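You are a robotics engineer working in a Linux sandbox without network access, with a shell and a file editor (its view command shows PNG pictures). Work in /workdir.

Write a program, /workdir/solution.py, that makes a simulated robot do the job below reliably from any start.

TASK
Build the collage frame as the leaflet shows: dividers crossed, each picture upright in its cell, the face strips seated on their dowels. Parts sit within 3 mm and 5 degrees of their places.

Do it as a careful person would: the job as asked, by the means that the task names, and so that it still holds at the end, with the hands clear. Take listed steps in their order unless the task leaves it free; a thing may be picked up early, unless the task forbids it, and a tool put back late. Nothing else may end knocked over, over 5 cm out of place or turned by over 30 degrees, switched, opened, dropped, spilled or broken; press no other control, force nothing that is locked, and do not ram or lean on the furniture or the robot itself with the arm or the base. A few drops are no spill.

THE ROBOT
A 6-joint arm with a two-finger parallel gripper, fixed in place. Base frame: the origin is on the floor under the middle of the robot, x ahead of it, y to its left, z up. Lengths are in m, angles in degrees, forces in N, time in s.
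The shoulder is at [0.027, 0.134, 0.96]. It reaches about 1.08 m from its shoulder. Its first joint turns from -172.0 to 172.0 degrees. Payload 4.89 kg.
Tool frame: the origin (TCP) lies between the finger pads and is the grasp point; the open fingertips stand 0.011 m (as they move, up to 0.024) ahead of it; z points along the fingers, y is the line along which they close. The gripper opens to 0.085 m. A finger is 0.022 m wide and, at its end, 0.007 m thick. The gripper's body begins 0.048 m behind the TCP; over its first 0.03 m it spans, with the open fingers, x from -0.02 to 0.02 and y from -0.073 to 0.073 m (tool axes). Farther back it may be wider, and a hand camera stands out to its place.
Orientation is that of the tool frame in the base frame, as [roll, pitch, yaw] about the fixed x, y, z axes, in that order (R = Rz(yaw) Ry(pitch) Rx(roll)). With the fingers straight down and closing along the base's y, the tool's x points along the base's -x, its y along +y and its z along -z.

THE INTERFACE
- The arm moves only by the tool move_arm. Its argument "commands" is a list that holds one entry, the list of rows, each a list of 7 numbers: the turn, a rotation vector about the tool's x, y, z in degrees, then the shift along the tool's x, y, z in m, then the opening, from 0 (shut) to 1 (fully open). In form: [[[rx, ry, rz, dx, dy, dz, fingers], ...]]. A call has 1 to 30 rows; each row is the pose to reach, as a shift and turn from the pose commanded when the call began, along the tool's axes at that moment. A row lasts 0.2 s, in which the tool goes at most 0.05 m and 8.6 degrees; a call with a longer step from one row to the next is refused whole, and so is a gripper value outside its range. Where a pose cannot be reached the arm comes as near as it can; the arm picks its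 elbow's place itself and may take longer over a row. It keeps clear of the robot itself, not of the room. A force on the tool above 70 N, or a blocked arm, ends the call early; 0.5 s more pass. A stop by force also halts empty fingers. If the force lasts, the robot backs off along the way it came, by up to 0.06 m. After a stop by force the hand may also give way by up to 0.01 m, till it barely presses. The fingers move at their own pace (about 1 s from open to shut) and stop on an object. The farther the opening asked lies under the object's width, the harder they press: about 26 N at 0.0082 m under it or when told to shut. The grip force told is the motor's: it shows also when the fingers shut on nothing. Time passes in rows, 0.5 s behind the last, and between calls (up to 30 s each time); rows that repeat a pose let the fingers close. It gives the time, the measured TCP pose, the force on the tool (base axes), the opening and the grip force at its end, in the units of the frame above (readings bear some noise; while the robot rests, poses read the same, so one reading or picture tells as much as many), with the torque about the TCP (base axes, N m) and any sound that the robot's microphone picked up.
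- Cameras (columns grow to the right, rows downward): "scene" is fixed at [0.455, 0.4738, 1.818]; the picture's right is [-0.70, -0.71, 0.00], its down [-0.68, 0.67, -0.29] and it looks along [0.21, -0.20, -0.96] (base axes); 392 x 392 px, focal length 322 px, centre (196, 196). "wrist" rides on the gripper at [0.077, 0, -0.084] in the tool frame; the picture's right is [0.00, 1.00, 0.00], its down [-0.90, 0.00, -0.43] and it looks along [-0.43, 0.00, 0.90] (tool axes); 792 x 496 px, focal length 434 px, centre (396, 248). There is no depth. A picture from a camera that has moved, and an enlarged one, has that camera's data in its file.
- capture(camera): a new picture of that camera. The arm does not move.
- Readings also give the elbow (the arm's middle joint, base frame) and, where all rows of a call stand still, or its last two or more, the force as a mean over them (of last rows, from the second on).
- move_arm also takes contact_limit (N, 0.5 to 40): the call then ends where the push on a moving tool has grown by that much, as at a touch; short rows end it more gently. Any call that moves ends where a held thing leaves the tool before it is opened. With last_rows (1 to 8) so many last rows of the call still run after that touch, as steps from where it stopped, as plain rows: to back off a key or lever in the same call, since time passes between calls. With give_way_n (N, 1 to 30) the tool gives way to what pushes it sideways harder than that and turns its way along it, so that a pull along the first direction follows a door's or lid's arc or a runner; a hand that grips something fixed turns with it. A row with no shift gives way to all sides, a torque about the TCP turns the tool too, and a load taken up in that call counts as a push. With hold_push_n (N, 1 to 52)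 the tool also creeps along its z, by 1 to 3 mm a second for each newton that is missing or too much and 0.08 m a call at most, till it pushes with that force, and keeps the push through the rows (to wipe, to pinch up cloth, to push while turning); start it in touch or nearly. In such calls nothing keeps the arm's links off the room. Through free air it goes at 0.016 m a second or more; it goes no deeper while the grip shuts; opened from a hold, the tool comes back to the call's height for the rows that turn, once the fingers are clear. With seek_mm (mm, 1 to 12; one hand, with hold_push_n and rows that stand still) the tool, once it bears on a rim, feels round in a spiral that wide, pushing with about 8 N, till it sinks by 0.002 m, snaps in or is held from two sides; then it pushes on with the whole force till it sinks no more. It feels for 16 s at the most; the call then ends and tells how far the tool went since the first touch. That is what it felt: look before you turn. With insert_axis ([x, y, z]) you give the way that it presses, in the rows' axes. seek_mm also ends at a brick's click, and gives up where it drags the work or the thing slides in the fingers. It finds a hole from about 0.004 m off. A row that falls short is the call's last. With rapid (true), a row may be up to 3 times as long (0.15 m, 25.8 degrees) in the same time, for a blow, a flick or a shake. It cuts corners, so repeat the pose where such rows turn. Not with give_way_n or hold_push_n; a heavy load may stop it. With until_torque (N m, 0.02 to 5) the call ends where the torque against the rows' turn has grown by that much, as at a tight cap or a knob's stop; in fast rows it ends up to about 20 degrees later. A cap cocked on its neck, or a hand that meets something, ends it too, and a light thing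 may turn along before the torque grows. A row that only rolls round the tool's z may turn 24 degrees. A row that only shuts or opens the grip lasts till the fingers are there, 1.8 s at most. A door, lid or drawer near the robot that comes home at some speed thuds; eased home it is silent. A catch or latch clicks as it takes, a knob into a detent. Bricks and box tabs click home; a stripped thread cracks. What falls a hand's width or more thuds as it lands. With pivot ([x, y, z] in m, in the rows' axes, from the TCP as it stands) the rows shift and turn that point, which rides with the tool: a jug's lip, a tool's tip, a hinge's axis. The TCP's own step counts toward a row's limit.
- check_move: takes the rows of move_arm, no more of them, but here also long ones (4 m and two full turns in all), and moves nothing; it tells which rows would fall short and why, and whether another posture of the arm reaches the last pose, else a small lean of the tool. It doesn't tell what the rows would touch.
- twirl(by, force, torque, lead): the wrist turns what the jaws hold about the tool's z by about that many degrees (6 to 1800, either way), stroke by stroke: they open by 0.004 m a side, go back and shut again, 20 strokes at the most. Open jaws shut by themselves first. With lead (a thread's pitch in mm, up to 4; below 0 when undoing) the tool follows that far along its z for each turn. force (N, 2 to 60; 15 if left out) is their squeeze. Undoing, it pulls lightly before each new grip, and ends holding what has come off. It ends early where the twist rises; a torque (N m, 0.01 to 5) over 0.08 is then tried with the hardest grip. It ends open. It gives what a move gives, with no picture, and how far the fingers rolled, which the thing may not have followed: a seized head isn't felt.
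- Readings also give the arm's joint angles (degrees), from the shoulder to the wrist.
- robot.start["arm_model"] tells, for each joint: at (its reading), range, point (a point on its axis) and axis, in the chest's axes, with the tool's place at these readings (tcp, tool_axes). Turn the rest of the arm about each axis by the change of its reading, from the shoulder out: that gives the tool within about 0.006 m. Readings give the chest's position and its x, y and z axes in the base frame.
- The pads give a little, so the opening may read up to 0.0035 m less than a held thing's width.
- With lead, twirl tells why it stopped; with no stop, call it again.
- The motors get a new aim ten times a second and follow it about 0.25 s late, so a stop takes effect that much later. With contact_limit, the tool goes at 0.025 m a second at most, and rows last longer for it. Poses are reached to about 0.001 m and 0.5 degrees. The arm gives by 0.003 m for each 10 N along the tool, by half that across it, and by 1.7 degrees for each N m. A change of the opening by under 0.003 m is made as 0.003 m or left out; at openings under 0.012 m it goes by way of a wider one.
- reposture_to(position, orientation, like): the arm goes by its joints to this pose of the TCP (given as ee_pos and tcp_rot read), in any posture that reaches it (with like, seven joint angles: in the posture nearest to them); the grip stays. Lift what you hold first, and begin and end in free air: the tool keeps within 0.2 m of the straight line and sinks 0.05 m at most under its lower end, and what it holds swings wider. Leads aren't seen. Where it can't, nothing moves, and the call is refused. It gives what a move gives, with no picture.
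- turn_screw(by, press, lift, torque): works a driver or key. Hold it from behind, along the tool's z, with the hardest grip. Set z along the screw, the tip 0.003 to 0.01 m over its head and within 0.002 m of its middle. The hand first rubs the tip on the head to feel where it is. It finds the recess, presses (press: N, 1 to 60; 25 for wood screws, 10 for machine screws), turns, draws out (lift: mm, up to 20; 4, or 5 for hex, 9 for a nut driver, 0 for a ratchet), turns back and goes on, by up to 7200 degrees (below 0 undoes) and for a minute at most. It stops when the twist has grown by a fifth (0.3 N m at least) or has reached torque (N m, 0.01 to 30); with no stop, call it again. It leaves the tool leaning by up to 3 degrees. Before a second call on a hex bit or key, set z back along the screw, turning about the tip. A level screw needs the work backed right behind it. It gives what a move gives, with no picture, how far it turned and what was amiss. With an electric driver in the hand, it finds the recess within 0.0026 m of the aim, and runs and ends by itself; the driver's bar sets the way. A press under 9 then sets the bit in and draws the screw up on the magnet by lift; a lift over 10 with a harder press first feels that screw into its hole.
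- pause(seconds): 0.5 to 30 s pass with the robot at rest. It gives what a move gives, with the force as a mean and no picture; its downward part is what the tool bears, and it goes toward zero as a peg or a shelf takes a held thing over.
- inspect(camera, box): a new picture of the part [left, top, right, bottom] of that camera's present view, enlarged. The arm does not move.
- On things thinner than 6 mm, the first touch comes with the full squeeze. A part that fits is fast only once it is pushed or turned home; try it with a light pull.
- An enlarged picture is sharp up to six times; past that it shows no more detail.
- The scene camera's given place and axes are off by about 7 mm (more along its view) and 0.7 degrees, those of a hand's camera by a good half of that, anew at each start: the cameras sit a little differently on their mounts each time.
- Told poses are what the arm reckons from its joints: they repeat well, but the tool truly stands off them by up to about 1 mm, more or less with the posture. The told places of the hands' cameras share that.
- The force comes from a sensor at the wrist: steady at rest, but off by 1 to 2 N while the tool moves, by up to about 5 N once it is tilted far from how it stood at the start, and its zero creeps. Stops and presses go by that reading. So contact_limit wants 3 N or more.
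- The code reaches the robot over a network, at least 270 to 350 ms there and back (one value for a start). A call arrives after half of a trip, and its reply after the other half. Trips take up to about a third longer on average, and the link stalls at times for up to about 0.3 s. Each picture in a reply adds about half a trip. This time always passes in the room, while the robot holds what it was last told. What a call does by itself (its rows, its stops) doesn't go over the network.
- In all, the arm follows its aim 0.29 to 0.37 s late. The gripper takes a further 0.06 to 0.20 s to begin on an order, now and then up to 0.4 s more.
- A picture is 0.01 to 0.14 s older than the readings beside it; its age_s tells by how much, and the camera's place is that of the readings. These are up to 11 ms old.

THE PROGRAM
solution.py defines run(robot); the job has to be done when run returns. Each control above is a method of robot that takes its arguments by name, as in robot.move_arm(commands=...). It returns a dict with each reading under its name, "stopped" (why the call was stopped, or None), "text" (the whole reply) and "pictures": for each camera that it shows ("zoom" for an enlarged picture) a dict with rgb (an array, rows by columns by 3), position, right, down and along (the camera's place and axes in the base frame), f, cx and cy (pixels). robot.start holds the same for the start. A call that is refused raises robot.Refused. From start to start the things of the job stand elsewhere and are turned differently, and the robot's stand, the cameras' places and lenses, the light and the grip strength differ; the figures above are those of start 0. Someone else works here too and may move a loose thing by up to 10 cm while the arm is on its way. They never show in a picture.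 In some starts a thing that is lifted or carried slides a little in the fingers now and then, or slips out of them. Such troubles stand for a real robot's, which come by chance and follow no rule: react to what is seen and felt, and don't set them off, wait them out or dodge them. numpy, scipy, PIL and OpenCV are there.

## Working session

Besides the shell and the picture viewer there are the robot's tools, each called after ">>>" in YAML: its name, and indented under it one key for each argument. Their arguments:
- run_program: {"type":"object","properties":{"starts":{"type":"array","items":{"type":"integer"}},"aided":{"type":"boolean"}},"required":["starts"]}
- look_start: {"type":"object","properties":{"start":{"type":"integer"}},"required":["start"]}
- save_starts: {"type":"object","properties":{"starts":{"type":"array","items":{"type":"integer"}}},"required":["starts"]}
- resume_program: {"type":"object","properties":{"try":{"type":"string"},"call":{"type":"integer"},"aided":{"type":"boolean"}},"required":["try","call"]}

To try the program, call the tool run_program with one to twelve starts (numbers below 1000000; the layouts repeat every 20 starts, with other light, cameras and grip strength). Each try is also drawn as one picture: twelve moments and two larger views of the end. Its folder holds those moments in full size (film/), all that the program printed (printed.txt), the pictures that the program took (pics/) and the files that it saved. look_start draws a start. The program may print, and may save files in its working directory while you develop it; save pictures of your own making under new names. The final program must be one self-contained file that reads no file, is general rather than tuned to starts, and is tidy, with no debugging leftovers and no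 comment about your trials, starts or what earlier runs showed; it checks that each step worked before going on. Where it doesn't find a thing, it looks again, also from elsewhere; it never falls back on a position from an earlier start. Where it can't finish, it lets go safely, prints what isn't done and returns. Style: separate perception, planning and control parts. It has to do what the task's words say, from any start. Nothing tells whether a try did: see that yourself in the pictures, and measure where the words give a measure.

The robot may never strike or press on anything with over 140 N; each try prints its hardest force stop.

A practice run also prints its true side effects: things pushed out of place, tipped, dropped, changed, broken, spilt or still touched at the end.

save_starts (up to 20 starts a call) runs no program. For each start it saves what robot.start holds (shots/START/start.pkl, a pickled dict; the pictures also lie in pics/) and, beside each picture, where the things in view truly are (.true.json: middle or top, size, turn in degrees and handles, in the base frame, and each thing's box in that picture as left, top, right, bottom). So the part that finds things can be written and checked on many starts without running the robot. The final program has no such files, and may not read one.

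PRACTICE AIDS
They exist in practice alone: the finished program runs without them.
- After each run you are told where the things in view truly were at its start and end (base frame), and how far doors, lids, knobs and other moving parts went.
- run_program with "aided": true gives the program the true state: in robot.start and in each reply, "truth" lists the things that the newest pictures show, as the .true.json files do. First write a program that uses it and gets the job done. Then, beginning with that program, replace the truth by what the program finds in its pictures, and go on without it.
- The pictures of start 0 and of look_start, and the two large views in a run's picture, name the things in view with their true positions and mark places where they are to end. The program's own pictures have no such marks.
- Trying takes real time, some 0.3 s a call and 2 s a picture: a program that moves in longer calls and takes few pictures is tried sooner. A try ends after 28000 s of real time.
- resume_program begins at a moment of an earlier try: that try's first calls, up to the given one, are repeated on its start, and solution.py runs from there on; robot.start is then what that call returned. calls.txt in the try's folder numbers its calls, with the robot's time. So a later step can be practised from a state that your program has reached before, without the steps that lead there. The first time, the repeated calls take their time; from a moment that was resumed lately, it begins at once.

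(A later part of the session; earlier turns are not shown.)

```bash
cd /workdir && cat dev/p0_head.py dev/p2b_kit.py dev/p4_kin.py dev/p4b_route.py
```

```text
"""Builds the collage frame: crossed dividers, nine picture blocks and four face strips.

Perception  finds the case by its dowel holes, calibrates the hand camera on them, and finds
            and tracks the parts by fitting the edges of their shapes to the pictures.
Planning    chooses viewpoints, grasps and routes that keep hand and load clear of the bench,
            and ways to turn over a part that does not lie upright.
Control     follows the leaflet's steps. Each part is measured where it lies, again in the
            fingers, lowered in under a force limit, and then checked in its seat.
"""

import itertools
from contextlib import suppress
from dataclasses import dataclass, field, replace
from functools import cached_property, lru_cache

import cv2
import numpy as np
from scipy import ndimage
from scipy.optimize import least_squares
from scipy.spatial import ConvexHull
from scipy.spatial.transform import Rotation

@dataclass(frozen=True)
class Picture:
    """A picture block: the hue of its ground and sides, and the skyline that parts ground from sky."""

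    name: str
    hue: float
    skyline: tuple


MOUNTAINS = ((-26, -3), (-14, 14), (0, -1), (9, 7), (26, -6))
HILLS = ((-26, -9), (-14, -9.5), (10, -6), (26, -8.5))
SEA = ((-26, -5.5), (26, -5.5))

# The leaflet's last panel, row by row from the arrow's side and from left to right.
LEAFLET = [[Picture("blue", 222, MOUNTAINS), Picture("orange", 21, HILLS), Picture("green", 122, HILLS)],
           [Picture("yellow", 48, HILLS), Picture("red", 2, SEA), Picture("teal", 185, SEA)],
           [Picture("purple", 261, MOUNTAINS), Picture("brown", 23, MOUNTAINS), Picture("pink", 335, HILLS)]]
PICTURES = [picture for row in LEAFLET for picture in row]


@dataclass(eq=False)
class Part:
    kind: Kind
    pose: np.ndarray
    picture: Picture = None
    merit: float = 1.0      # how well it fitted the pictures when it was found

    @property
    def name(self):
        return f"{self.picture.name} picture" if self.picture else self.kind.name

    @property
    def solids(self):
        return self.kind.shape.at(self.pose)


@dataclass(eq=False)
class Place:
    """Where a part belongs, in the case's axes."""

    step: int
    kind: Kind
    seat: np.ndarray
    picture: Picture = None
    filled: bool = False
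    doubts: int = 0     # how often a part in it was seen not to be seated

    @property
    def name(self):
        return Part(self.kind, self.seat, self.picture).name

    def takes(self, part):
        return part.kind is self.kind and part.picture is self.picture


def leaflet_places():
    """All places, in the order of the leaflet's steps."""
    places = [Place(2, LONG_DIVIDER, shift(x * MM, 0, FLOOR + 7 * MM) @ turn(Z, -90)) for x in (SLOT_X, -SLOT_X)]
    places += [Place(3, SHORT_DIVIDER, shift(0, y * MM, FLOOR + 7 * MM)) for y in both(SLOT_Y)]
    pitch_x, pitch_y = (SLOT_X + 2 + 72) / 2 * MM, (SLOT_Y + 2 + 90) / 2 * MM
    for r, row in enumerate(LEAFLET):
        places += [Place(4 + r, BLOCK, shift((1 - r) * pitch_x, (1 - c) * pitch_y, FLOOR + 9 * MM) @ turn(Z, -90), picture)
                   for c, picture in enumerate(row)]
    for kind, reach, heading in ((LONG_STRIP, 87, 90), (LONG_STRIP, 87, -90), (SHORT_STRIP, 105, 0), (SHORT_STRIP, 105, 180)):
        places.append(Place(7, kind, turn(Z, heading) @ shift(0, -reach * MM, 9 * MM)))
    return places


RAIL_X, RAIL_Y = 35, (160, 420)
TABLE_FRONT = -239 * MM


def fixture_solids():
    """The table, the mat with its rails, holders and corner stops, and what lies beside it, in the case's axes."""
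    solids = [box((-200, 130), both(430), (-40, -20)), box((-135, 130), (490, 680), (-40, -17)),
              box((-198, -168), (495, 665), (-40, -5)), box((TABLE_FRONT / MM, 600), (-900, 1200), (-200, -29))]
    solids += [box((x - 6, x + 6), RAIL_Y, (-20, -9)) for x in both(RAIL_X)]
    holders = [(x, y) for x in (-140, -180) for y in both(62)] + [(x, y) for x in (-150, -185) for y in (218, 342)]
    solids += [box((x + s * 3, x + s * 10), (y - 6, y + 6), (-20, -14)) for x, y in holders for s in both(1)]
    for a, b in itertools.product(both(1), both(1)):
        solids += [box((a * 103, a * 110), (b * 95, b * 128), (-20, -14)),
                   box((a * 78, a * 110), (b * 121, b * 128), (-20, -14))]
    return solids


FIXTURE = fixture_solids()
BENCH_X, BENCH_Y = (-0.26, 0.30), (-0.60, 0.66)
LEAFLET_WIDTH = 420


def leaning_card(foot, y):
    return Solid(np.array([(x, side, z) for side in y for x, z in ((foot, -29), (foot + 127, 245), (600, 245), (600, -29))]) * MM)


# The room that the leaflet, and the card beside it, may take up behind the mat.
LEAFLET_ROOM, CARD_ROOM = leaning_card(140, (-300, 320)), leaning_card(170, (520, 1000))


@dataclass
class Bench:
    """What the robot believes to be on the table."""

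    case: np.ndarray
    places: list = field(default_factory=leaflet_places)
    loose: list = field(default_factory=list)
    refuted: list = field(default_factory=list)     # parts that were not there on a closer look
    leaflet: Solid = None                           # once it has been found

    def target(self, place):
        return self.case @ place.seat

    def built(self):
        return [Part(place.kind, self.target(place), place.picture) for place in self.places if place.filled]

    def parts(self, without=None):
        return [part for part in self.loose if part is not without] + self.built()

    def solids(self, without=None):
        """Everything that stands high enough to hide a part."""
        return CASE.at(self.case) + [solid for part in self.parts(without) for solid in part.solids]

    def supports(self, without=None):
        fixture, hollows = ([solid.moved(self.case) for solid in solids] for solids in (FIXTURE, HOLLOWS))
        return Obstacles(fixture + self.solids(without), hollows)

    def obstacles(self, without=None):
        cards = [self.leaflet or LEAFLET_ROOM.moved(self.case), CARD_ROOM.moved(self.case)]
        return Obstacles(cards + self.supports(without).solids)

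    def missing(self):
        """The open places for which no loose part is known."""
        spare, places = list(self.loose), []
        for place in self.places:
            part = next((part for part in spare if place.takes(part)), None)
            if part and not place.filled:
                spare.remove(part)
            elif not place.filled:
                places.append(place)
        return places


# ======================================================================================
# Planning: reach, clearance, viewpoints and routes
# ======================================================================================

class Kinematics:
    """Closed-form kinematics of the arm, with its lengths taken from the robot's own model."""

    def __init__(self, start):
        model = start["arm_model"]
        real = [0, 1, 3, 4, 5, 6]
        points = np.array(model["point"])[real] + start["chest position"]
        axes = np.array(model["axis"])[real]
        tcp = np.array(model["tcp"]) + start["chest position"]
        side = unit(axes[1])
        in_plane = points - np.outer((points - points[0]) @ side, side)
        self.base = points[0]
        self.offset = (points[5] - points[0]) @ side
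        self.upper = np.linalg.norm(in_plane[2] - in_plane[1])
        self.fore = np.linalg.norm(in_plane[3] - in_plane[2])
        self.link = (points[5] - points[4]) @ -axes[4]
        self.hand = (tcp - points[4]) @ axes[5]
        self.limits = np.array(model["range"])[real] + [4.0, -4.0]
        self.limits[2, 0] = 14.0

    def joints(self, tool):
        """Joint angles (degrees) of the elbow-up posture, or None out of reach."""
        x, z = tool[:3, 0], tool[:3, 2]
        wrist = tool[:3, 3] - self.hand * z - self.base
        radius = np.hypot(wrist[0], wrist[1])
        if radius < self.offset + 0.12:
            return None
        pan = np.arctan2(wrist[1], wrist[0]) - np.arcsin(self.offset / radius)
        out, side = np.array([np.cos(pan), np.sin(pan), 0.0]), np.array([-np.sin(pan), np.cos(pan), 0.0])
        if abs(z @ side) > 0.93:
            return None
        link = unit(np.cross(z, side))
        reach, height = (wrist - self.link * link) @ out, (wrist - self.link * link)[2]
        cosine = (reach ** 2 + height ** 2 - self.upper ** 2 - self.fore ** 2) / (2 * self.upper * self.fore)
        if abs(cosine) > 1.0:
            return None
        elbow = np.arccos(cosine)
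        lift = np.arctan2(reach, height) - np.arctan2(self.fore * np.sin(elbow), self.upper + self.fore * cosine)
        bend = lift + elbow + np.arctan2(link[2], link @ out)
        roll = np.arctan2(-x @ np.cross(z, link), -x @ link)
        angles = np.degrees([pan, lift, elbow, bend, np.arccos(z @ side), roll])
        inside = np.all(angles >= self.limits[:, 0]) and np.all(angles <= self.limits[:, 1])
        return angles if inside else None

    def forward(self, angles):
        """The tool's pose, and the middles of the arm's bulky joints near the hand."""
        pan, lift, elbow, bend, swing, roll = np.radians(angles)
        out, side = np.array([np.cos(pan), np.sin(pan), 0.0]), np.array([-np.sin(pan), np.cos(pan), 0.0])
        forearm_end = (self.base + self.upper * (np.sin(lift) * out + np.cos(lift) * Z)
                       + self.fore * (np.sin(lift + elbow) * out + np.cos(lift + elbow) * Z))
        rise = bend - lift - elbow
        link = np.cos(rise) * out + np.sin(rise) * Z
        z = np.cos(swing) * side + np.sin(swing) * np.cross(side, link)
        x = -np.cos(roll) * link - np.sin(roll) * np.cross(z, link)
        corner = forearm_end + self.offset * side
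        wrist = corner + self.link * link
        tool = pose(np.column_stack([x, np.cross(z, x), z]), wrist + self.hand * z)
        return tool, np.array([forearm_end, (forearm_end + corner) / 2, corner, (corner + wrist) / 2, wrist])


@lru_cache(maxsize=None)
def hand_outline(millimetres):
    """Points along the hand's edges at this opening, in the tool's axes."""
    return np.vstack([Shape(finger_solids(millimetres * MM)).outline, Shape(PALM, spacing=12 * MM).outline])


def hand_points(width, held=None):
    points = hand_outline(int(round(width / MM)))
    return points if held is None else np.vstack([points, apply(held.pose, held.kind.shape.outline)])


WRIST_RADIUS = 0.068    # of the room that each of the wrist's joints takes up
SIGHT_TILT = 15.5       # degrees between the fingers and the middle of the camera's unobstructed field
TRAVEL_HEIGHT = 0.028   # of the lowest point of hand and load, above the case's rim
APPROACH = 0.04         # the last, guarded stretch of the way to a part
RELEASE = 0.008         # how much wider than a part the fingers open to let go of it


class Planner:
    """Finds poses and routes that the arm can reach without touching anything."""

    def __init__(self, start, optics, bench):
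        self.kinematics, self.optics, self.bench = Kinematics(start), optics, bench

    def room(self, tool, points, obstacles, enough=0.01):
        """The clearance of these points of the tool, and of the wrist; -1 in a collision or out of reach."""
        hand = obstacles.clearance(apply(tool, points), enough)
        angles = self.kinematics.joints(tool) if hand >= 0 else None
        if angles is None:
            return -1.0
        return min(hand, obstacles.clearance(self.kinematics.forward(angles)[1], WRIST_RADIUS + enough) - WRIST_RADIUS)

    def viewpoint(self, point, distance, heading, tilt):
        """A free pose that looks at the point, as nearly as may be from the side asked for."""
        obstacles, hand = self.bench.obstacles(), hand_points(FULL_OPENING)
        changes = itertools.product(range(-180, 180, 15), range(-12, 49, 6), (0, 0.04, 0.08))
        for swing, lean, back in sorted(changes, key=lambda c: abs(c[0]) / 4 + abs(c[1]) + 300 * c[2]):
            tool = hand_turn(heading + swing, tilt + lean - SIGHT_TILT)
            sight = self.optics.mount[:3, 3] + (distance + back) * turn(Y, -SIGHT_TILT)[:3, 2]
            tool[:3, 3] = point - tool[:3, :3] @ sight
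            if self.room(tool, hand, obstacles, 0.03) >= 0.03 and self.kinematics.joints(shift(0.01) @ tool) is not None:
                return tool
        return None

    def aloft(self, tool, points):
        """The pose above, at which it is safe to travel. It is drawn in a little where the arm's reach ends."""
        above = raised(tool, max(self.bench.case[2, 3] + TRAVEL_HEIGHT - apply(tool, points)[:, 2].min(), 0.0))
        options = (shift(-back * MM) @ above for back in (0, 4, 8, 12, 16))
        return next((p for p in options if self.kinematics.joints(p) is not None), above)

    def sweep(self, a, b):
        """Poses along a straight line, turning the way that the joints allow; None if out of reach."""
        first, last = self.kinematics.joints(a), self.kinematics.joints(b)
        if first is None or last is None:
            return None
        for count in range(int(gap(a, b)[0] / 0.035) + 1, 200):
            path = [pose(self.kinematics.forward(first + (last - first) * share)[0][:3, :3], blend(a, b, share)[:3, 3])
                    for share in np.linspace(0, 1, count + 1)]
            if max(gap(p, q)[1] for p, q in zip(path, path[1:])) < 7.5:
                return path[1:]
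        return None

    def route(self, start, goal, points):
        """Poses that lead up, out of a tight spot, across and down to the goal; None if there is no way."""
        obstacles, above, over = self.bench.obstacles(), self.aloft(start, points), self.aloft(goal, points)
        escapes = (shift(-back, 0, min(back, 0.02)) @ above for back in (0, 0.02, 0.05, 0.09))
        up = next((p for p in escapes if self.room(p, points, obstacles, 0.004) >= 0.004), above)
        middle = self.sweep(up, over)
        if middle is None:
            return None
        middle = middle[(len(middle) - 1) // 2]
        for back, rise in ((0, 0), (0, 0.03), (0.08, 0), (0.08, 0.04), (0.16, 0.03), (0.16, 0.1), (0.05, 0.2)):
            via = self.aloft(shift(-back, 0, rise) @ middle, points)
            legs = [self.sweep(up, via), self.sweep(via, over)] if back or rise else [self.sweep(up, over)]
            if all(legs) and all(self.room(tool, points, obstacles, 0.004) >= 0.004 for leg in legs for tool in leg):
                return straight(start, above, 0.015) + straight(above, up, 0.015) + sum(legs, []) + straight(over, goal, 0.02)
        return None


def straight(a, b, step):
    """Poses from a (left out) to b, this far apart."""
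    distance, angle = gap(a, b)
    count = int(np.ceil(max(distance / step, angle / 6) - 1e-3))
    return [blend(a, b, (k + 1) / count) for k in range(count)]


def polyline(corners, step):
    """Poses from the first corner (left out) through the others, at most this far apart."""
    return [p for a, b in zip(corners, corners[1:]) for p in straight(a, b, step) + [b]]
```

```bash
cd /workdir && cat dev/p4c_grasp.py
```

```text
# ======================================================================================
# Planning: grasps
# ======================================================================================

@dataclass(frozen=True)
class Handling:
    """How one family of parts is held and put in (mm)."""

    depths: tuple       # of the fingertips below the part's top, the best first
    plays: tuple        # between each pad and the part on the way down
    end_margin: float   # how far from its end the middle of the pads must stay
    end_in_view: float  # how far its end should lie beyond the hand camera, along the tool's x
    hover: float        # above its seat, while it is lined up
    aside: float        # outward of its seat, while it is measured
    let_go: float       # the most that it may be above its seat when the fingers open
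    looseness: float    # its play in its seat, as a multiple of a divider's
    via: tuple = ()     # (y, z) from its seat on the way down, to pass its neighbours' mitres


HANDLING = {"divider": Handling((10, 8, 6), (6, 3.5, 2), 12, 1, 17, 12, 1, 1.0),
            "block": Handling((7, 5.5), (8, 5, 3), 12, 0, 21, 0, 10, 1.7),
            "strip": Handling((12.5, 11), (7, 4, 2.5), 35, 9, 21, 33, 4, 2.0, ((-3, 21), (-3, 12), (0, 12)))}
SIDE_ROOM = 1.5 * MM    # between the open fingers and what is beside them
PLAIN_GRASP = 6.0       # a grasp that costs more is only used to put the part down for a better one
MOST_LEAN = 74          # degrees of the fingers from straight down, near the table
TOPPLE_TILTS = (18, 21, 25)     # degrees above level that tip over a divider standing on a pad
RESTING_TILT = 7                # at which it neither tips nor slides
PITCHES = (0, 8, -8, 16, -16, 25, -25, 35, 45, 60)
SIDE_DEPTHS = {"divider": (6, 3), "block": (12, 8), "strip": (20, 17)}

# The corners of the ways that a part may be drawn (mm along and across it): straight to any side, or out of a lane.
SLIDES = [[far * turn(Z, way)[:3, 0]] for far in (6, 10, 14, 20, 30) for way in range(0, 360, 45)]
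SLIDES += [[aside * Y, aside * Y + way * far * X] for aside in spread(16, 2) for far in (40, 60, 80, 100) for way in both(1)]
GRAZE = 3 * MM      # how far a drawn part may seem to run into things; they guide it

# How a part may be let go on its way to upright, the best first. It falls onto the nearest face from there.
STOPOVERS = {"divider": [turn(X, roll) for roll in (0, 90, -90, 135, -135)],
             "block": [np.eye(4)] + [turn(axis, way * tilt) for tilt in (15, 30, 90, 100) for axis in (X, Y) for way in both(1)],
             "strip": [turn(X, roll) for roll in (0, 12, -12, 24, -24, 32, -32, 40, -40, 90, 104, 110, 115, 180)]}


@dataclass
class Grasp:
    hold: np.ndarray    # the tool in the part's axes
    width: float
    opening: float
    cost: float = 0.0
    depth: float = np.inf


def grip_box(kind, inward):
    """Middle and size of what the pads close on, and the depths to go to. An upturned strip offers its narrow underside."""
    if kind.family == "strip" and inward[2] > 0:
        return DOWEL_Y * MM * Y, kind.size - 6 * MM * Y, (6, 4.5)
    return np.zeros(3), kind.size, HANDLING[kind.family].depths if inward[2] else SIDE_DEPTHS[kind.family]


def make_hold(kind, inward, closing, depth, offset, pitch):
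    """The tool's pose in the part's axes, with the fingertips this deep under the face that they pass."""
    along, (middle, size, _) = np.cross(closing, inward), grip_box(kind, inward)
    tips = pose(np.column_stack([along, closing, inward]), middle + offset * along + (depth - abs(inward @ size) / 2) * inward)
    return tips @ turn(Y, pitch) @ shift(z=-fingertip(abs(closing @ size)))


def lowest_axis(p):
    """That of a part's axes which points down the most."""
    return min((X, -X, Y, -Y, Z, -Z), key=lambda axis: p[2, :3] @ axis)


def top_of(part):
    """The middle of that side of a part which is up."""
    return apply(part.pose, -lowest_axis(part.pose) * part.kind.size / 2)


def slides_of(part, case):
    """The ways to draw a part, each as its poses at the corners. It may be turned square to the case on the first leg."""
    heading = heading_of(part.pose[:3, 0])
    skew = (heading_of(case[:3, 0]) - heading + 45) % 90 - 45
    for twist, corners in itertools.product((0, skew) if 1 < abs(skew) < 20 else (0,), SLIDES):
        rotation, moves = (turn(Z, twist) @ part.pose)[:3, :3], apply(turn(Z, heading + twist), corners) * MM
        yield [part.pose] + [pose(rotation, part.pose[:3, 3] + move) for move in moves if twist or move.any()]


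def seats_of(place):
    return [place.seat, place.seat @ turn(Z, 180)] if place.kind.family == "divider" else [place.seat]


class GraspPlanner(Planner):
    """Chooses how to take a part, and how to bring it to its place."""

    def grasps(self, kind, inward, centred=False, pitches=PITCHES):
        """The ways to take a part with the fingers pointing about along one of its axes, the best first."""
        handling, found = HANDLING[kind.family], []
        _, size, depths = grip_box(kind, inward)
        for closing in (X, -X, Y, -Y, Z, -Z):
            width, reach = abs(closing @ size), abs(np.cross(closing, inward) @ size) / 2
            if closing @ inward or width > 0.06:
                continue
            best = max(reach - self.optics.mount[0, 3] - handling.end_in_view * MM, -0.008) * (inward[2] < 0 and reach > 0.03)
            offsets = [x for x in best + spread(0.12, 0.008) if abs(x) < max(reach - handling.end_margin * MM, MM)]
            if kind.family == "strip" and closing[2]:
                offsets = [x for x in offsets if np.abs(kind.marks - x).min() > 0.017]
            offsets = (0, -0.004, 0.004) if centred else offsets
            for (deep, depth), (tight, play), offset, pitch in itertools.product(
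                    enumerate(depths), enumerate(handling.plays), offsets, pitches):
                cost = deep + 1.2 * tight + abs(pitch) / 5 + max(offset - best, 4 * (best - offset)) / 0.016
                found.append((cost, closing, depth * MM, offset, pitch, width, width + 2 * play * MM))
        for cost, closing, depth, offset, pitch, width, opening in sorted(found, key=lambda g: g[0]):
            yield Grasp(make_hold(kind, inward, closing, depth, offset, pitch), width, opening, cost, depth)

    def plain_grasps(self, part):
        """The grasps from above that are good enough to bring a part to its place."""
        upright = lean_of(part.pose[:3, 2]) < 55
        return itertools.takewhile(lambda grasp: upright and grasp.cost < PLAIN_GRASP, self.grasps(part.kind, -Z))

    def can_hold(self, p, grasp, obstacles, margin=SIDE_ROOM):
        """Whether the hand has room at a part at p and on its way there. The margin may be less below the fingers."""
        tool, hand = p @ grasp.hold, hand_points(grasp.opening + 2 * (SIDE_ROOM - margin))
        return (self.room(tool, hand, obstacles) >= margin and self.room(tool, hand_points(grasp.width), obstacles) > 0
                and all(self.room(tool @ shift(z=-APPROACH * k / 4), hand, obstacles) >= margin for k in (4, 3, 2, 1))
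                and self.kinematics.joints(shift(0.004, 0, 0.06) @ tool) is not None)

    def difficulty(self, part):
        """The cost of the best plain grasp that the part offers where it lies; it is high if there is none."""
        obstacles = self.bench.obstacles(part)
        costs = (grasp.cost for grasp in self.plain_grasps(part) if self.can_hold(part.pose, grasp, obstacles))
        return next(costs, PLAIN_GRASP + lean_of(part.pose[:3, 2]) // 55)

    def release_height(self, kind, seat, hold, width, obstacles):
        """The least height above its seat at which the hand has room with this part; None if it is too high."""
        tool = self.bench.case @ seat @ hold
        hand = np.vstack([hand_points(width), hand_points(width + RELEASE)])
        if self.kinematics.joints(shift(0.004, 0, 0.06) @ tool) is None:
            return None
        heights = np.arange(0, HANDLING[kind.family].let_go + 0.1, 0.5) * MM
        if self.room(raised(tool, heights[-1]), hand, obstacles) < 0.6 * MM:
            return None
        return next(h for h in heights if self.room(raised(tool, h), hand, obstacles) >= 0.6 * MM)

    def direct_grasp(self, part, place, obstacles):
        """(grasp, seat) to bring the part straight to its place, or None."""
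        best, least = None, PLAIN_GRASP
        for grasp in itertools.takewhile(lambda g: g.cost < least, self.plain_grasps(part)):
            if not self.can_hold(part.pose, grasp, obstacles):
                continue
            tight = 3 - min(self.room(part.pose @ grasp.hold, hand_points(grasp.opening), obstacles) / MM, 3)
            for seat in seats_of(place):
                height = self.release_height(part.kind, seat, grasp.hold, grasp.width, obstacles)
                if height is not None:
                    rolls = [self.kinematics.joints(p @ grasp.hold)[5] for p in (part.pose, self.bench.case @ seat)]
                    cost = grasp.cost + tight + 0.1 * height / MM + np.abs(rolls).sum() / 400
                    if cost < least:
                        best, least = (grasp, seat), cost
        return best

    def free_spots(self, part, stance, obstacles):
        """Poses in this stance with room around, the nearest first.

        A strip goes on the rails, a flat divider across the case, where it can be gripped deeply, and all else on the mat."""
        kind, body = part.kind, np.vstack([solid.corners for solid in part.kind.body])
        stance, room = raised(stance, -apply(stance, body)[:, 2].min()), 0.004
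        if kind.family == "strip":
            spots = [shift(0, y * MM, RAIL_TOP) @ turn(Z, way) @ stance for y in range(200, 385, 12) for way in (0, 180)]
        elif lies_flat(kind, stance):
            spots = [shift(0, y * MM) @ turn(Z, way) @ stance for y in (0, 61, -61) for way in (0, 180)]
        else:
            spots = [shift(x * MM, y * MM, MAT) @ turn(Z, way) @ stance for way in range(0, 360, 45)
                     for x in range(-165, 76, 24) for y in range(-390, 391, 30)]
            spots, room = [p for p in spots if np.all(np.abs(apply(p, body)[:, :2] + (0.035, 0)) < (0.155, 0.42))], 0.012
        spots = [self.bench.case @ spot for spot in spots]
        spots.sort(key=lambda p: np.linalg.norm(p[:3, 3] - part.pose[:3, 3]) + np.abs(p[:3, 0] - part.pose[:3, 0]).sum() / 20)
        return [p for p in spots if obstacles.clearance(apply(p, kind.shape.outline) + room * Z, room) > 0.95 * room]

    def parking(self, part, place, grasps, stance, obstacles):
        """(grasp, spot): one of these grasps, and a spot in this stance to let the part go and take it well again; or None.

        A strip that is to topple onto its side falls on its back instead if it is let go from too high."""
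        spots = self.free_spots(part, stance, obstacles)[:150] if grasps else []
        toppling = part.kind.family == "strip" and 95 < lean_of(stance[:3, 2]) < 130
        good = lru_cache(None)(lambda k: lean_of(stance[:3, 2]) > 1 or self.direct_grasp(replace(part, pose=spots[k]), place, obstacles))
        for drop, grasp in itertools.product((0, 1, 2) if toppling else (0, 2, 4), grasps):
            open_hand = replace(grasp, opening=grasp.width + RELEASE)
            roomy = (k for k, p in enumerate(spots) if self.can_hold(raised(p, drop * MM), open_hand, obstacles, 0.6 * MM))
            for k in filter(good, itertools.islice(roomy, 30)):
                return grasp, raised(spots[k], drop * MM)
        return None

    def detour(self, part, place, obstacles):
        """(grasp, spot) to put the part down in a better stance or where there is more room; or None."""
        kind = part.kind
        options = list(self.grasps(kind, lowest_axis(part.pose)))
        possible = lru_cache(None)(lambda k: self.can_hold(part.pose, options[k], obstacles, 0.6 * MM))
        for stance in (s for s in STOPOVERS[kind.family] if lean_of(s[:3, 2]) < lean_of(part.pose[:3, 2]) + 20):
            lowest = apply(stance, kind.shape.corners)[:, 2].min() - (0.016 if kind.family == "strip" else 0.003)
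            clear = (g for k, g in enumerate(options) if lean_of(-(stance @ g.hold)[:3, 2]) < MOST_LEAN
                     and apply(stance @ g.hold, hand_points(g.width))[:, 2].min() > lowest and possible(k))
            if plan := self.parking(part, place, list(itertools.islice(clear, 0, 84, 3)), stance, obstacles):
                return plan
        return None

    def slanted_grasp(self, part, obstacles):
        """A grasp across the corners, or a very shallow one, of a part that offers no other; or None."""
        corners, options = np.vstack([solid.corners for solid in part.kind.body]), []
        for roll in (0, 15, -15, 30, -30, 44, -44):
            squares = self.grasps(part.kind, lowest_axis(part.pose @ turn(X, roll)))
            for square, deeper in itertools.product(itertools.islice(squares, 600), (0.0, 0.003, 0.006) if roll else (-0.0025,)):
                hold = turn(X, roll) @ square.hold
                across = apply(inverse(hold), corners)[:, 1]
                width, cost = np.ptp(across), square.cost + abs(roll) / 15 - deeper / 0.002
                if square.depth + deeper > 2.9 * MM:
                    hold = hold @ shift(0, across.min() + width / 2, deeper)
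                    options.append(Grasp(hold, width, width + square.opening - square.width, cost))
        options.sort(key=lambda grasp: grasp.cost)
        return next((grasp for grasp in options if self.can_hold(part.pose, grasp, obstacles, 0.6 * MM)), None)

    def edge_grasp(self, part, obstacles):
        """A grasp across the middle of a divider that lies flat, with the fingertips well past it; or None."""
        if not lies_flat(part.kind, part.pose):
            return None
        options = self.grasps(part.kind, lowest_axis(part.pose), centred=True, pitches=(0,))
        options = [grasp for grasp in options if grasp.depth > 5 * MM and self.can_hold(part.pose, grasp, obstacles)]
        return min(options, key=lambda g: g.cost + abs(self.kinematics.joints(part.pose @ g.hold)[5]) / 400, default=None)

    def upswing(self, held):
        """How to swing the fingers up till a divider, held by its edges, would topple towards the palm; or None.

        Gives a function for the tool's pose at a tilt above level. The divider's lower edge comes onto the lower pad."""
        obstacles, points, way = self.bench.obstacles(), hand_points(0.024, held), np.sign(held.pose[1, 2])
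        for x, height, y, pointing in itertools.product((-0.08, -0.13, -0.18), np.arange(0.17, 0.36, 0.02),
                                                        (0.28, -0.25, 0.0), (135, 120, 150, -135, 105)):
            point = apply(self.bench.case, (x, y, MAT + height))
            start = shift(*point) @ hand_turn(heading_of(point - self.kinematics.base) + pointing - 90 * way)

            def tilted(tilt):
                return start @ turn(X, -way * (90 + tilt))

            if all(self.room(tilted(tilt), points, obstacles, 0.02) >= 0.02 for tilt in range(max(TOPPLE_TILTS), -91, -5)):
                return tilted
        return None

    def drawing(self, part, corners, obstacles):
        """(hold, corners) at which the shut fingers can draw a part along this way, or else its first leg; or None.

        A part that does not lie on its broad side may topple, and is looked at again after the first leg."""
        top, size = inverse(part.pose) @ shift(*top_of(part)) @ turn(Z, heading_of(part.pose[:3, 0])), part.kind.size
        steady, half_width = abs(lowest_axis(part.pose) @ size) == size.min(), np.abs(top[:3, 1]) @ size / 2 / MM
        spots = itertools.product(sorted(spread(12, 1.5), key=abs), (0, 25, -25, 50, -50), (0, 180, 90, 270))
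        holds = [top @ shift(along * MM, aside * MM) @ hand_turn(twist) @ shift(z=-fingertip(0)) for aside, along, twist in spots
                 if abs(along) * MM < size[0] / 2.5 and abs(aside) < half_width + (9 if twist % 180 else 5)]
        for margin, legs in itertools.product((2 * MM, 0.6 * MM), (corners, corners[:2]) if steady else (corners[:2],)):
            path = [part.pose] + polyline(legs, 0.005)[::-1]
            for hold in holds:
                if all(self.room(p @ hold, hand_points(0), obstacles) > margin for p in path):
                    return hold, legs
        return None

    def open_ways(self, part, obstacles):
        """The ways on which nothing stops a part and it stays on the table, the short and roomy ones first."""
        outline, found = part.kind.shape.outline, []
        inward = np.clip(outline, -GRAZE, GRAZE) * (lowest_axis(part.pose) == 0)
        core = outline - inward + np.outer(inward @ part.pose[2, :3], part.pose[2, :3])
        for corners in slides_of(part, self.bench.case):
            path = [raised(p, 2 * MM) for p in polyline(corners, 0.005)]
            if ((inverse(self.bench.case) @ corners[-1])[0, 3] > TABLE_FRONT + 0.012
                    and all(obstacles.clearance(apply(p, core), MM) >= 0 for p in path)):
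                rubbing = [MM - obstacles.clearance(apply(p, outline), MM) for p in path]
                found.append((len(path) + 2 * len(corners) + (sum(rubbing) + 3 * rubbing[-1]) / MM, corners))
        return [corners for _, corners in sorted(found, key=lambda f: f[0])]

    def slide_out(self, part, place, obstacles):
        """(hold, corners) to draw a hemmed-in part to where it can be taken; or None."""
        grasps, ways = list(self.grasps(part.kind, lowest_axis(part.pose), pitches=(0,))), self.open_ways(part, obstacles)
        for play in HANDLING[part.kind.family].plays[1:]:
            probes = [g for g in grasps if g.depth == grasps[-1].depth and np.isclose(g.opening - g.width, 2 * play * MM)][::3]
            hopeful = (way for way in ways if any(self.can_hold(way[-1], grasp, obstacles, 0.6 * MM) for grasp in probes))
            for corners in itertools.islice(hopeful, 8):
                there = replace(part, pose=corners[-1])
                if self.direct_grasp(there, place, obstacles) or self.detour(there, place, obstacles):
                    if plan := self.drawing(part, corners, obstacles):
                        return plan
        return None

    def slide_clear(self, part, obstacles):
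        """(hold, corners) to draw a part off what it leans on, or anywhere with more room beside it; or None."""
        outline = part.kind.shape.outline
        level = apply(part.pose, outline)[:, 2].min() + 3 * MM
        walls = Obstacles([solid for solid, high in zip(obstacles.solids, obstacles.high) if high[2] > level])

        def space(p):
            return np.mean([walls.clearance(points * (1, 1, 0) + level * Z, 0.016)
                            for points in np.array_split(apply(p, outline[np.argsort(outline[:, 0])]), 6)])

        ways = sorted(self.open_ways(part, obstacles), key=lambda way: gap(way[0], way[-1])[0] / 15 - space(way[-1]))
        plans = (self.drawing(part, way, obstacles) for way in ways[:12] if space(way[-1]) > space(part.pose))
        return next(filter(None, plans), None)
```

```bash
cd /workdir && cat dev/p7_build.py
```

```text
# ======================================================================================
# Control: handling the parts
# ======================================================================================

# Where to aim (mm along and across a divider, degrees) when it has not gone in at the first try.
NUDGES = np.array([(0, 0, 0), (0, 0, 0), (0.5, 0, 0), (-0.5, 0, 0), (0, 0.35, 0), (0, -0.35, 0),
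                   (0, 0, 0.2), (0, 0, -0.2), (1, 0, 0), (-1, 0, 0)])


def height_above(kind, p, seat):
    """How far the highest corner of a part at p is above where it would be in its seat."""
    return (apply(p, kind.shape.corners) - apply(seat, kind.shape.corners))[:, 2].max()


def misfit(kind, p, seat):
    """How far the underside of a part at p lies beside its seat, in units of what is good enough."""
    ends = np.array([(x, 0, -1) for x in both(1)]) * kind.size / 2
    if kind.family == "strip":
        ends = np.array([(x, DOWEL_Y * MM, -(9 + DOWEL_LENGTH) * MM) for x in kind.marks])
    return np.max(np.abs(apply(inverse(seat) @ p, ends) - ends)[:, :2] / (0.3 * MM, 0.24 * MM))


class Handler(Scout):
    """Picks parts up, turns them over and puts them down."""

    @property
    def carried(self):
        """The held part, with its pose in the base frame."""
        return replace(self.held, pose=self.arm.tool @ self.held.pose)

    def check_hold(self):
        """Measures how the part sits in the fingers. Returns the view."""
        view = self.look()
        fit = track_held(view, self.held)
        if fit.quality < 0.45:
            raise Mishap(f"the {self.held.name} is not in the fingers as it should be")
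        self.held.pose = inverse(view.tool) @ fit.pose
        return view

    def check_picture(self, view):
        """Makes sure that a block in the fingers shows the picture that it was taken for, and the right way up."""
        part, doubt = read_block([view], self.carried.pose) or (None, 0.0)
        if doubt < -1.0 and (part.picture is not self.held.picture or gap(part.pose, self.carried.pose)[1] > 90):
            self.held = replace(part, pose=inverse(view.tool) @ part.pose)
            raise Mishap("the block in the fingers is not what it was taken for")

    def check_lying(self, part):
        """Makes sure that the part still lies where it was seen, and measures it once more."""
        fit = track_part(self.look(), part, self.bench.solids(part))
        if fit.quality < 0.25 or gap(fit.pose, part.pose)[0] > 3 * MM:
            raise Mishap(f"the {part.name} has moved")
        part.pose = fit.pose

    def pick(self, part, grasp, *other_widths):
        arm = self.arm
        self.travel(part.pose @ grasp.hold @ shift(z=-APPROACH))
        arm.set_opening(grasp.opening)
        self.check_lying(part)
        tool, deeper = part.pose @ grasp.hold, 3 * MM if grasp.depth < 4 * MM else 0.0
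        arm.settle(tool @ shift(z=-APPROACH))
        if arm.feel(tool @ shift(z=deeper), limit=4.0):
            if (inverse(tool) @ arm.tool)[2, 3] < -2 * MM:
                raise Mishap(f"the fingers met something on their way to the {part.name}")
            arm.move(raised(arm.aim, MM))
        self.bench.loose.remove(part)
        if not arm.close_on(grasp.width, *other_widths):
            self.bench.refuted.append(part)
            raise Mishap(f"the fingers did not close on the {part.name}")
        self.held = replace(part, pose=inverse(grasp.hold))
        arm.move(raised(arm.aim, 0.025), step=0.006)

    def release(self):
        """Lets go and draws the fingers back."""
        self.held = None
        self.arm.set_opening(min(self.arm.width + RELEASE, FULL_OPENING))
        self.arm.move(self.arm.aim @ shift(z=-0.03), step=0.008)

    def lower(self, spot, deeper=0.0):
        """Brings the held part down to this pose, or till it touches."""
        tool = spot @ inverse(self.held.pose)
        self.travel(raised(tool, 0.02))
        self.arm.feel(raised(tool, -deeper), limit=5.0, step=0.0025)

    def put_down(self, spot):
        self.lower(spot, deeper=3 * MM if np.abs(spot[2, :3]).max() > 0.999 else 0.0)
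        self.bench.loose.append(self.carried)
        self.release()

    def parking(self, place):
        """A spot at which to put the held part down as it is held, if possible upright."""
        part, obstacles = self.carried, self.bench.obstacles()
        grasp = Grasp(inverse(self.held.pose), self.arm.width, self.arm.width + RELEASE)
        for stance in (s for s in STOPOVERS[part.kind.family] if lean_of(-(s @ grasp.hold)[:3, 2]) < MOST_LEAN):
            if plan := self.planner.parking(part, place, [grasp], stance, obstacles):
                return plan[1]
        raise Mishap(f"found no room to put the {part.name} down")

    def stand_up(self, part, place, grasp):
        """Takes a flat divider by its edges, lets it topple onto a pad, grips its faces and stands it on the mat."""
        arm, kind = self.arm, part.kind
        self.pick(part, grasp)
        tilted = self.planner.upswing(self.held)
        if tilted is None:
            raise Mishap(f"found no room to turn the {part.name}")
        path = [tilted(tilt) for tilt in np.linspace(-90, RESTING_TILT, 20)]
        self.travel(path[0])
        arm.follow(path)
        for peak in TOPPLE_TILTS:
            arm.set_opening(kind.size[2] + 4 * MM)
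            arm.follow([tilted(peak - short) for short in (11, 7, 4, 2, 1, 0, 0, 6, 12)] + path[-1:] * 2)
            toppled = arm.close_on(kind.size[1])
            if toppled or not arm.spans(kind.size[2]):
                break
        arm.follow(path[::-1])
        if not toppled:
            arm.close_on(kind.size[2])
            raise Mishap(f"the {part.name} did not topple in the fingers")
        self.held.pose = inverse(make_hold(kind, -Z, Y, 0.014, 0.0, 0.0))
        self.lower(self.parking(place), deeper=5 * MM)
        arm.move(raised(arm.aim, MM))
        arm.set_opening(kind.size[1] + RELEASE)
        arm.close_on(kind.size[1])
        self.bench.loose.append(self.carried)
        self.release()

    def slide(self, part, hold, corners):
        """Draws a part through these poses under the shut fingers."""
        arm, tool = self.arm, part.pose @ hold
        self.travel(raised(tool, APPROACH))
        self.check_lying(part)
        arm.set_opening(0.0)
        if not arm.feel(raised(tool, -0.005), limit=4.0):
            raise Mishap(f"the fingers did not meet the {part.name}")
        arm.follow(polyline([p @ inverse(corners[0]) @ arm.aim for p in corners], 0.0015), hold_push_n=6.0)
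        part.pose = corners[-1]
        arm.move(raised(arm.aim, APPROACH), step=0.008)

    def free_hand(self, place):
        """Puts down whatever is in the fingers, and takes the hand up."""
        if self.held and self.arm.grip:
            try:
                self.arm.move(raised(self.arm.aim, 0.02), step=0.006)
                self.put_down(self.parking(place))
            except Mishap:
                if self.arm.grip:
                    self.arm.feel(raised(self.arm.aim, self.bench.case[2, 3] + TABLE - self.arm.aim[2, 3]), step=0.005)
        self.release()
        self.arm.move(self.planner.aloft(self.arm.aim, hand_points(FULL_OPENING)))
        self.arm.set_opening(FULL_OPENING)


# ======================================================================================
# Control: building
# ======================================================================================

TRIES = 18  # for each place; turning a part over takes some of them, and a search of the whole bench three


class Builder(Handler):
    """Takes the parts one by one and puts them in their places."""

    def level_on_rim(self, beside):
        """Presses the held divider on the rim beside its slots, which levels it and tells how deep it is held."""
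        arm, on_rim, load = self.arm, raised(beside, -FLOOR), self.arm.force[2]
        stopped = arm.feel(raised(on_rim, -0.005) @ inverse(self.held.pose), limit=7.0, step=0.0025)
        if not stopped and arm.force[2] < load + 3.0:
            raise Mishap(f"the {self.held.name} did not meet the rim")
        self.held.pose = inverse(arm.tool) @ raised(arm.tool @ self.held.pose, (on_rim - arm.tool @ self.held.pose)[2, 3])
        arm.move(raised(arm.aim, 0.01), step=0.005)

    def insert(self, place, seat):
        """Lines the held part up over its seat and lowers it in."""
        arm, kind, handling = self.arm, place.kind, HANDLING[place.kind.family]
        hover, aside = handling.hover * MM, shift(y=-handling.aside * MM)
        for x, y, yaw in NUDGES * handling.looseness:
            self.travel(raised(self.bench.case @ seat @ aside, hover + 0.009) @ inverse(self.held.pose))
            if kind.family == "divider":
                self.level_on_rim(self.bench.case @ seat @ aside)
            self.measure_case([self.check_hold()], [self.carried])
            hold, target = inverse(self.held.pose), self.bench.case @ seat @ shift(x * MM, y * MM) @ turn(Z, yaw)
            release = self.planner.release_height(kind, seat, hold, arm.width, self.bench.obstacles())
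            if release is None:
                break
            if not arm.line_up(raised(target, hover) @ hold, lambda tool: misfit(kind, tool @ self.held.pose, target)):
                via = [shift(*target[:3, :3] @ (0, y * MM, z * MM - hover)) @ arm.aim for y, z in handling.via]
                arm.feel(raised(arm.aim, release - hover), limit=6.0, step=0.002, via=via)
            if height_above(kind, arm.tool @ self.held.pose, target) < (handling.let_go + 1.5) * MM:
                return self.release()
            arm.move(raised(arm.aim, hover + 0.009 - (arm.tool @ self.held.pose - target)[2, 3]), step=0.006)
        raise Mishap(f"the {place.name} did not go in")

    def press(self, place):
        """Pushes a part home with the shut fingers. Returns how far it is then felt to stand above its seat."""
        arm, kind, target = self.arm, place.kind, self.bench.target(place)
        spots = {"divider": [(x, 0) for x in both(0.055)], "block": [(0, 0)]}.get(kind.family)
        arm.set_opening(0.0)
        obstacles, felt = self.bench.obstacles(), []
        for x, y in spots or [(x, DOWEL_Y * MM) for x in kind.marks]:
            top = shift(*apply(target, (x, y, kind.size[2] / 2)))
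            tools = [top @ hand_turn(heading_of(target[:3, 0]) + way) @ shift(z=-fingertip(0)) for way in (0, 180, 90, 270)]
            tools = [tool for tool in tools if self.planner.room(raised(tool, 0.012), hand_points(0), obstacles) > 0]
            for tool in sorted(tools, key=lambda t: gap(t, arm.tool)[1])[:1]:
                self.travel(raised(tool, 0.018))
                arm.feel(raised(tool, -0.012), limit=12.0 if spots else 30.0, step=0.003)
                felt.append(abs(arm.tool - tool)[2, 3])
                arm.move(raised(tool, 0.03))
        return max(felt, default=np.inf)

    def seat_height(self, place):
        """Looks how far the part stands above its seat; infinite if it is not there."""
        self.arm.set_opening(FULL_OPENING)
        views = self.look_closely(self.bench.target(place))
        self.measure_case(views, [Part(place.kind, self.bench.target(place))])
        target = self.bench.target(place)
        fit = track_seated(views, Part(place.kind, target), self.bench.solids())
        beside = np.linalg.norm((fit.pose - target)[:2, 3])
        return height_above(place.kind, fit.pose, target) if fit.quality > 0.4 and beside < 3 * MM else np.inf

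    def confirm(self, place):
        """Checks that the part is home, and presses it if it is not quite."""
        height = self.seat_height(place)
        if 1.5 * MM < height < 0.012:
            felt = self.press(place)
            height = self.seat_height(place) - (1.5 * MM if felt < 1.2 * MM else 0.0)
        place.filled = height < 2.4 * MM
        if not place.filled:
            place.doubts += 1
            self.bench.loose.append(Part(place.kind, self.bench.target(place), place.picture))
            raise Mishap(f"the {place.name} is not seated")

    def advance(self, place):
        """Gets a part into this place, or else into a stance from which that can be done."""
        self.arm.set_opening(FULL_OPENING)
        part = self.find(place)
        obstacles = self.bench.obstacles(part)
        home = any(np.less(gap(part.pose, self.bench.case @ seat), (4 * MM, 10)).all() for seat in seats_of(place))
        if home and place.doubts % 3 != 2:
            self.bench.loose.remove(part)
            self.confirm(place)
        elif plan := self.planner.direct_grasp(part, place, obstacles):
            self.pick(part, plan[0])
            view = self.check_hold()
            if place.picture:
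                self.check_picture(view)
            self.insert(place, plan[1])
            self.confirm(place)
        elif grasp := self.planner.edge_grasp(part, obstacles):
            self.stand_up(part, place, grasp)
        elif plan := self.planner.detour(part, place, obstacles):
            self.pick(part, plan[0])
            self.put_down(plan[1])
        elif plan := self.planner.slide_out(part, place, obstacles):
            self.slide(part, *plan)
        elif grasp := self.planner.slanted_grasp(part, obstacles):
            self.pick(part, grasp, *part.kind.size[1:])     # it may turn square to the pads
            self.put_down(self.parking(place))
        elif plan := self.planner.slide_clear(part, obstacles):
            self.slide(part, *plan)
        else:
            place.doubts = 0
            raise Mishap(f"found no way to take the {part.name}")

    def recover(self, place):
        """Frees the hand and looks at what has become of the things around it."""
        spot = self.arm.tool[:3, 3] + 0.02 * self.arm.tool[:3, 2]
        self.free_hand(place)
        self.search_around(np.r_[spot[:2], self.bench.case[2, 3] + FLOOR])

    def do_step(self, places):
        """Fills the places of one step of the leaflet. Returns whether they are all filled."""
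        tries = dict.fromkeys(places, 0)

        def order(place):
            return tries[place] // 5, min(map(self.awkwardness, filter(place.takes, self.bench.loose)), default=99)

        while waiting := [place for place in places if not place.filled and tries[place] < TRIES]:
            place = min(waiting, key=order)
            tries[place] += 1 if any(map(place.takes, self.bench.loose)) else 3
            try:
                self.advance(place)
            except Mishap as mishap:
                print(f"{place.name}: {mishap}")
                with suppress(Mishap):
                    self.recover(place)
        return all(place.filled for place in places)

    def build(self):
        self.look_round()
        for _, places in itertools.groupby(self.bench.places, key=lambda place: place.step):
            if not self.do_step(list(places)):
                break

    def finish(self):
        """Takes the hand well clear of the bench and tells what is left undone."""
        undone = [place for place in self.bench.places if not place.filled]
        with suppress(Mishap):
            self.free_hand(undone[0] if undone else None)
            self.travel(shift(*self.bench.case[:3, 3] + (-0.2, 0, 0.25)) @ hand_turn())
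        print("Not done: " + ", ".join(place.name for place in undone) if undone else "The frame is built.")


def run(robot):
    builder = Builder(robot)
    try:
        builder.build()
    except Mishap as mishap:
        print(mishap)
    finally:
        builder.finish()
```

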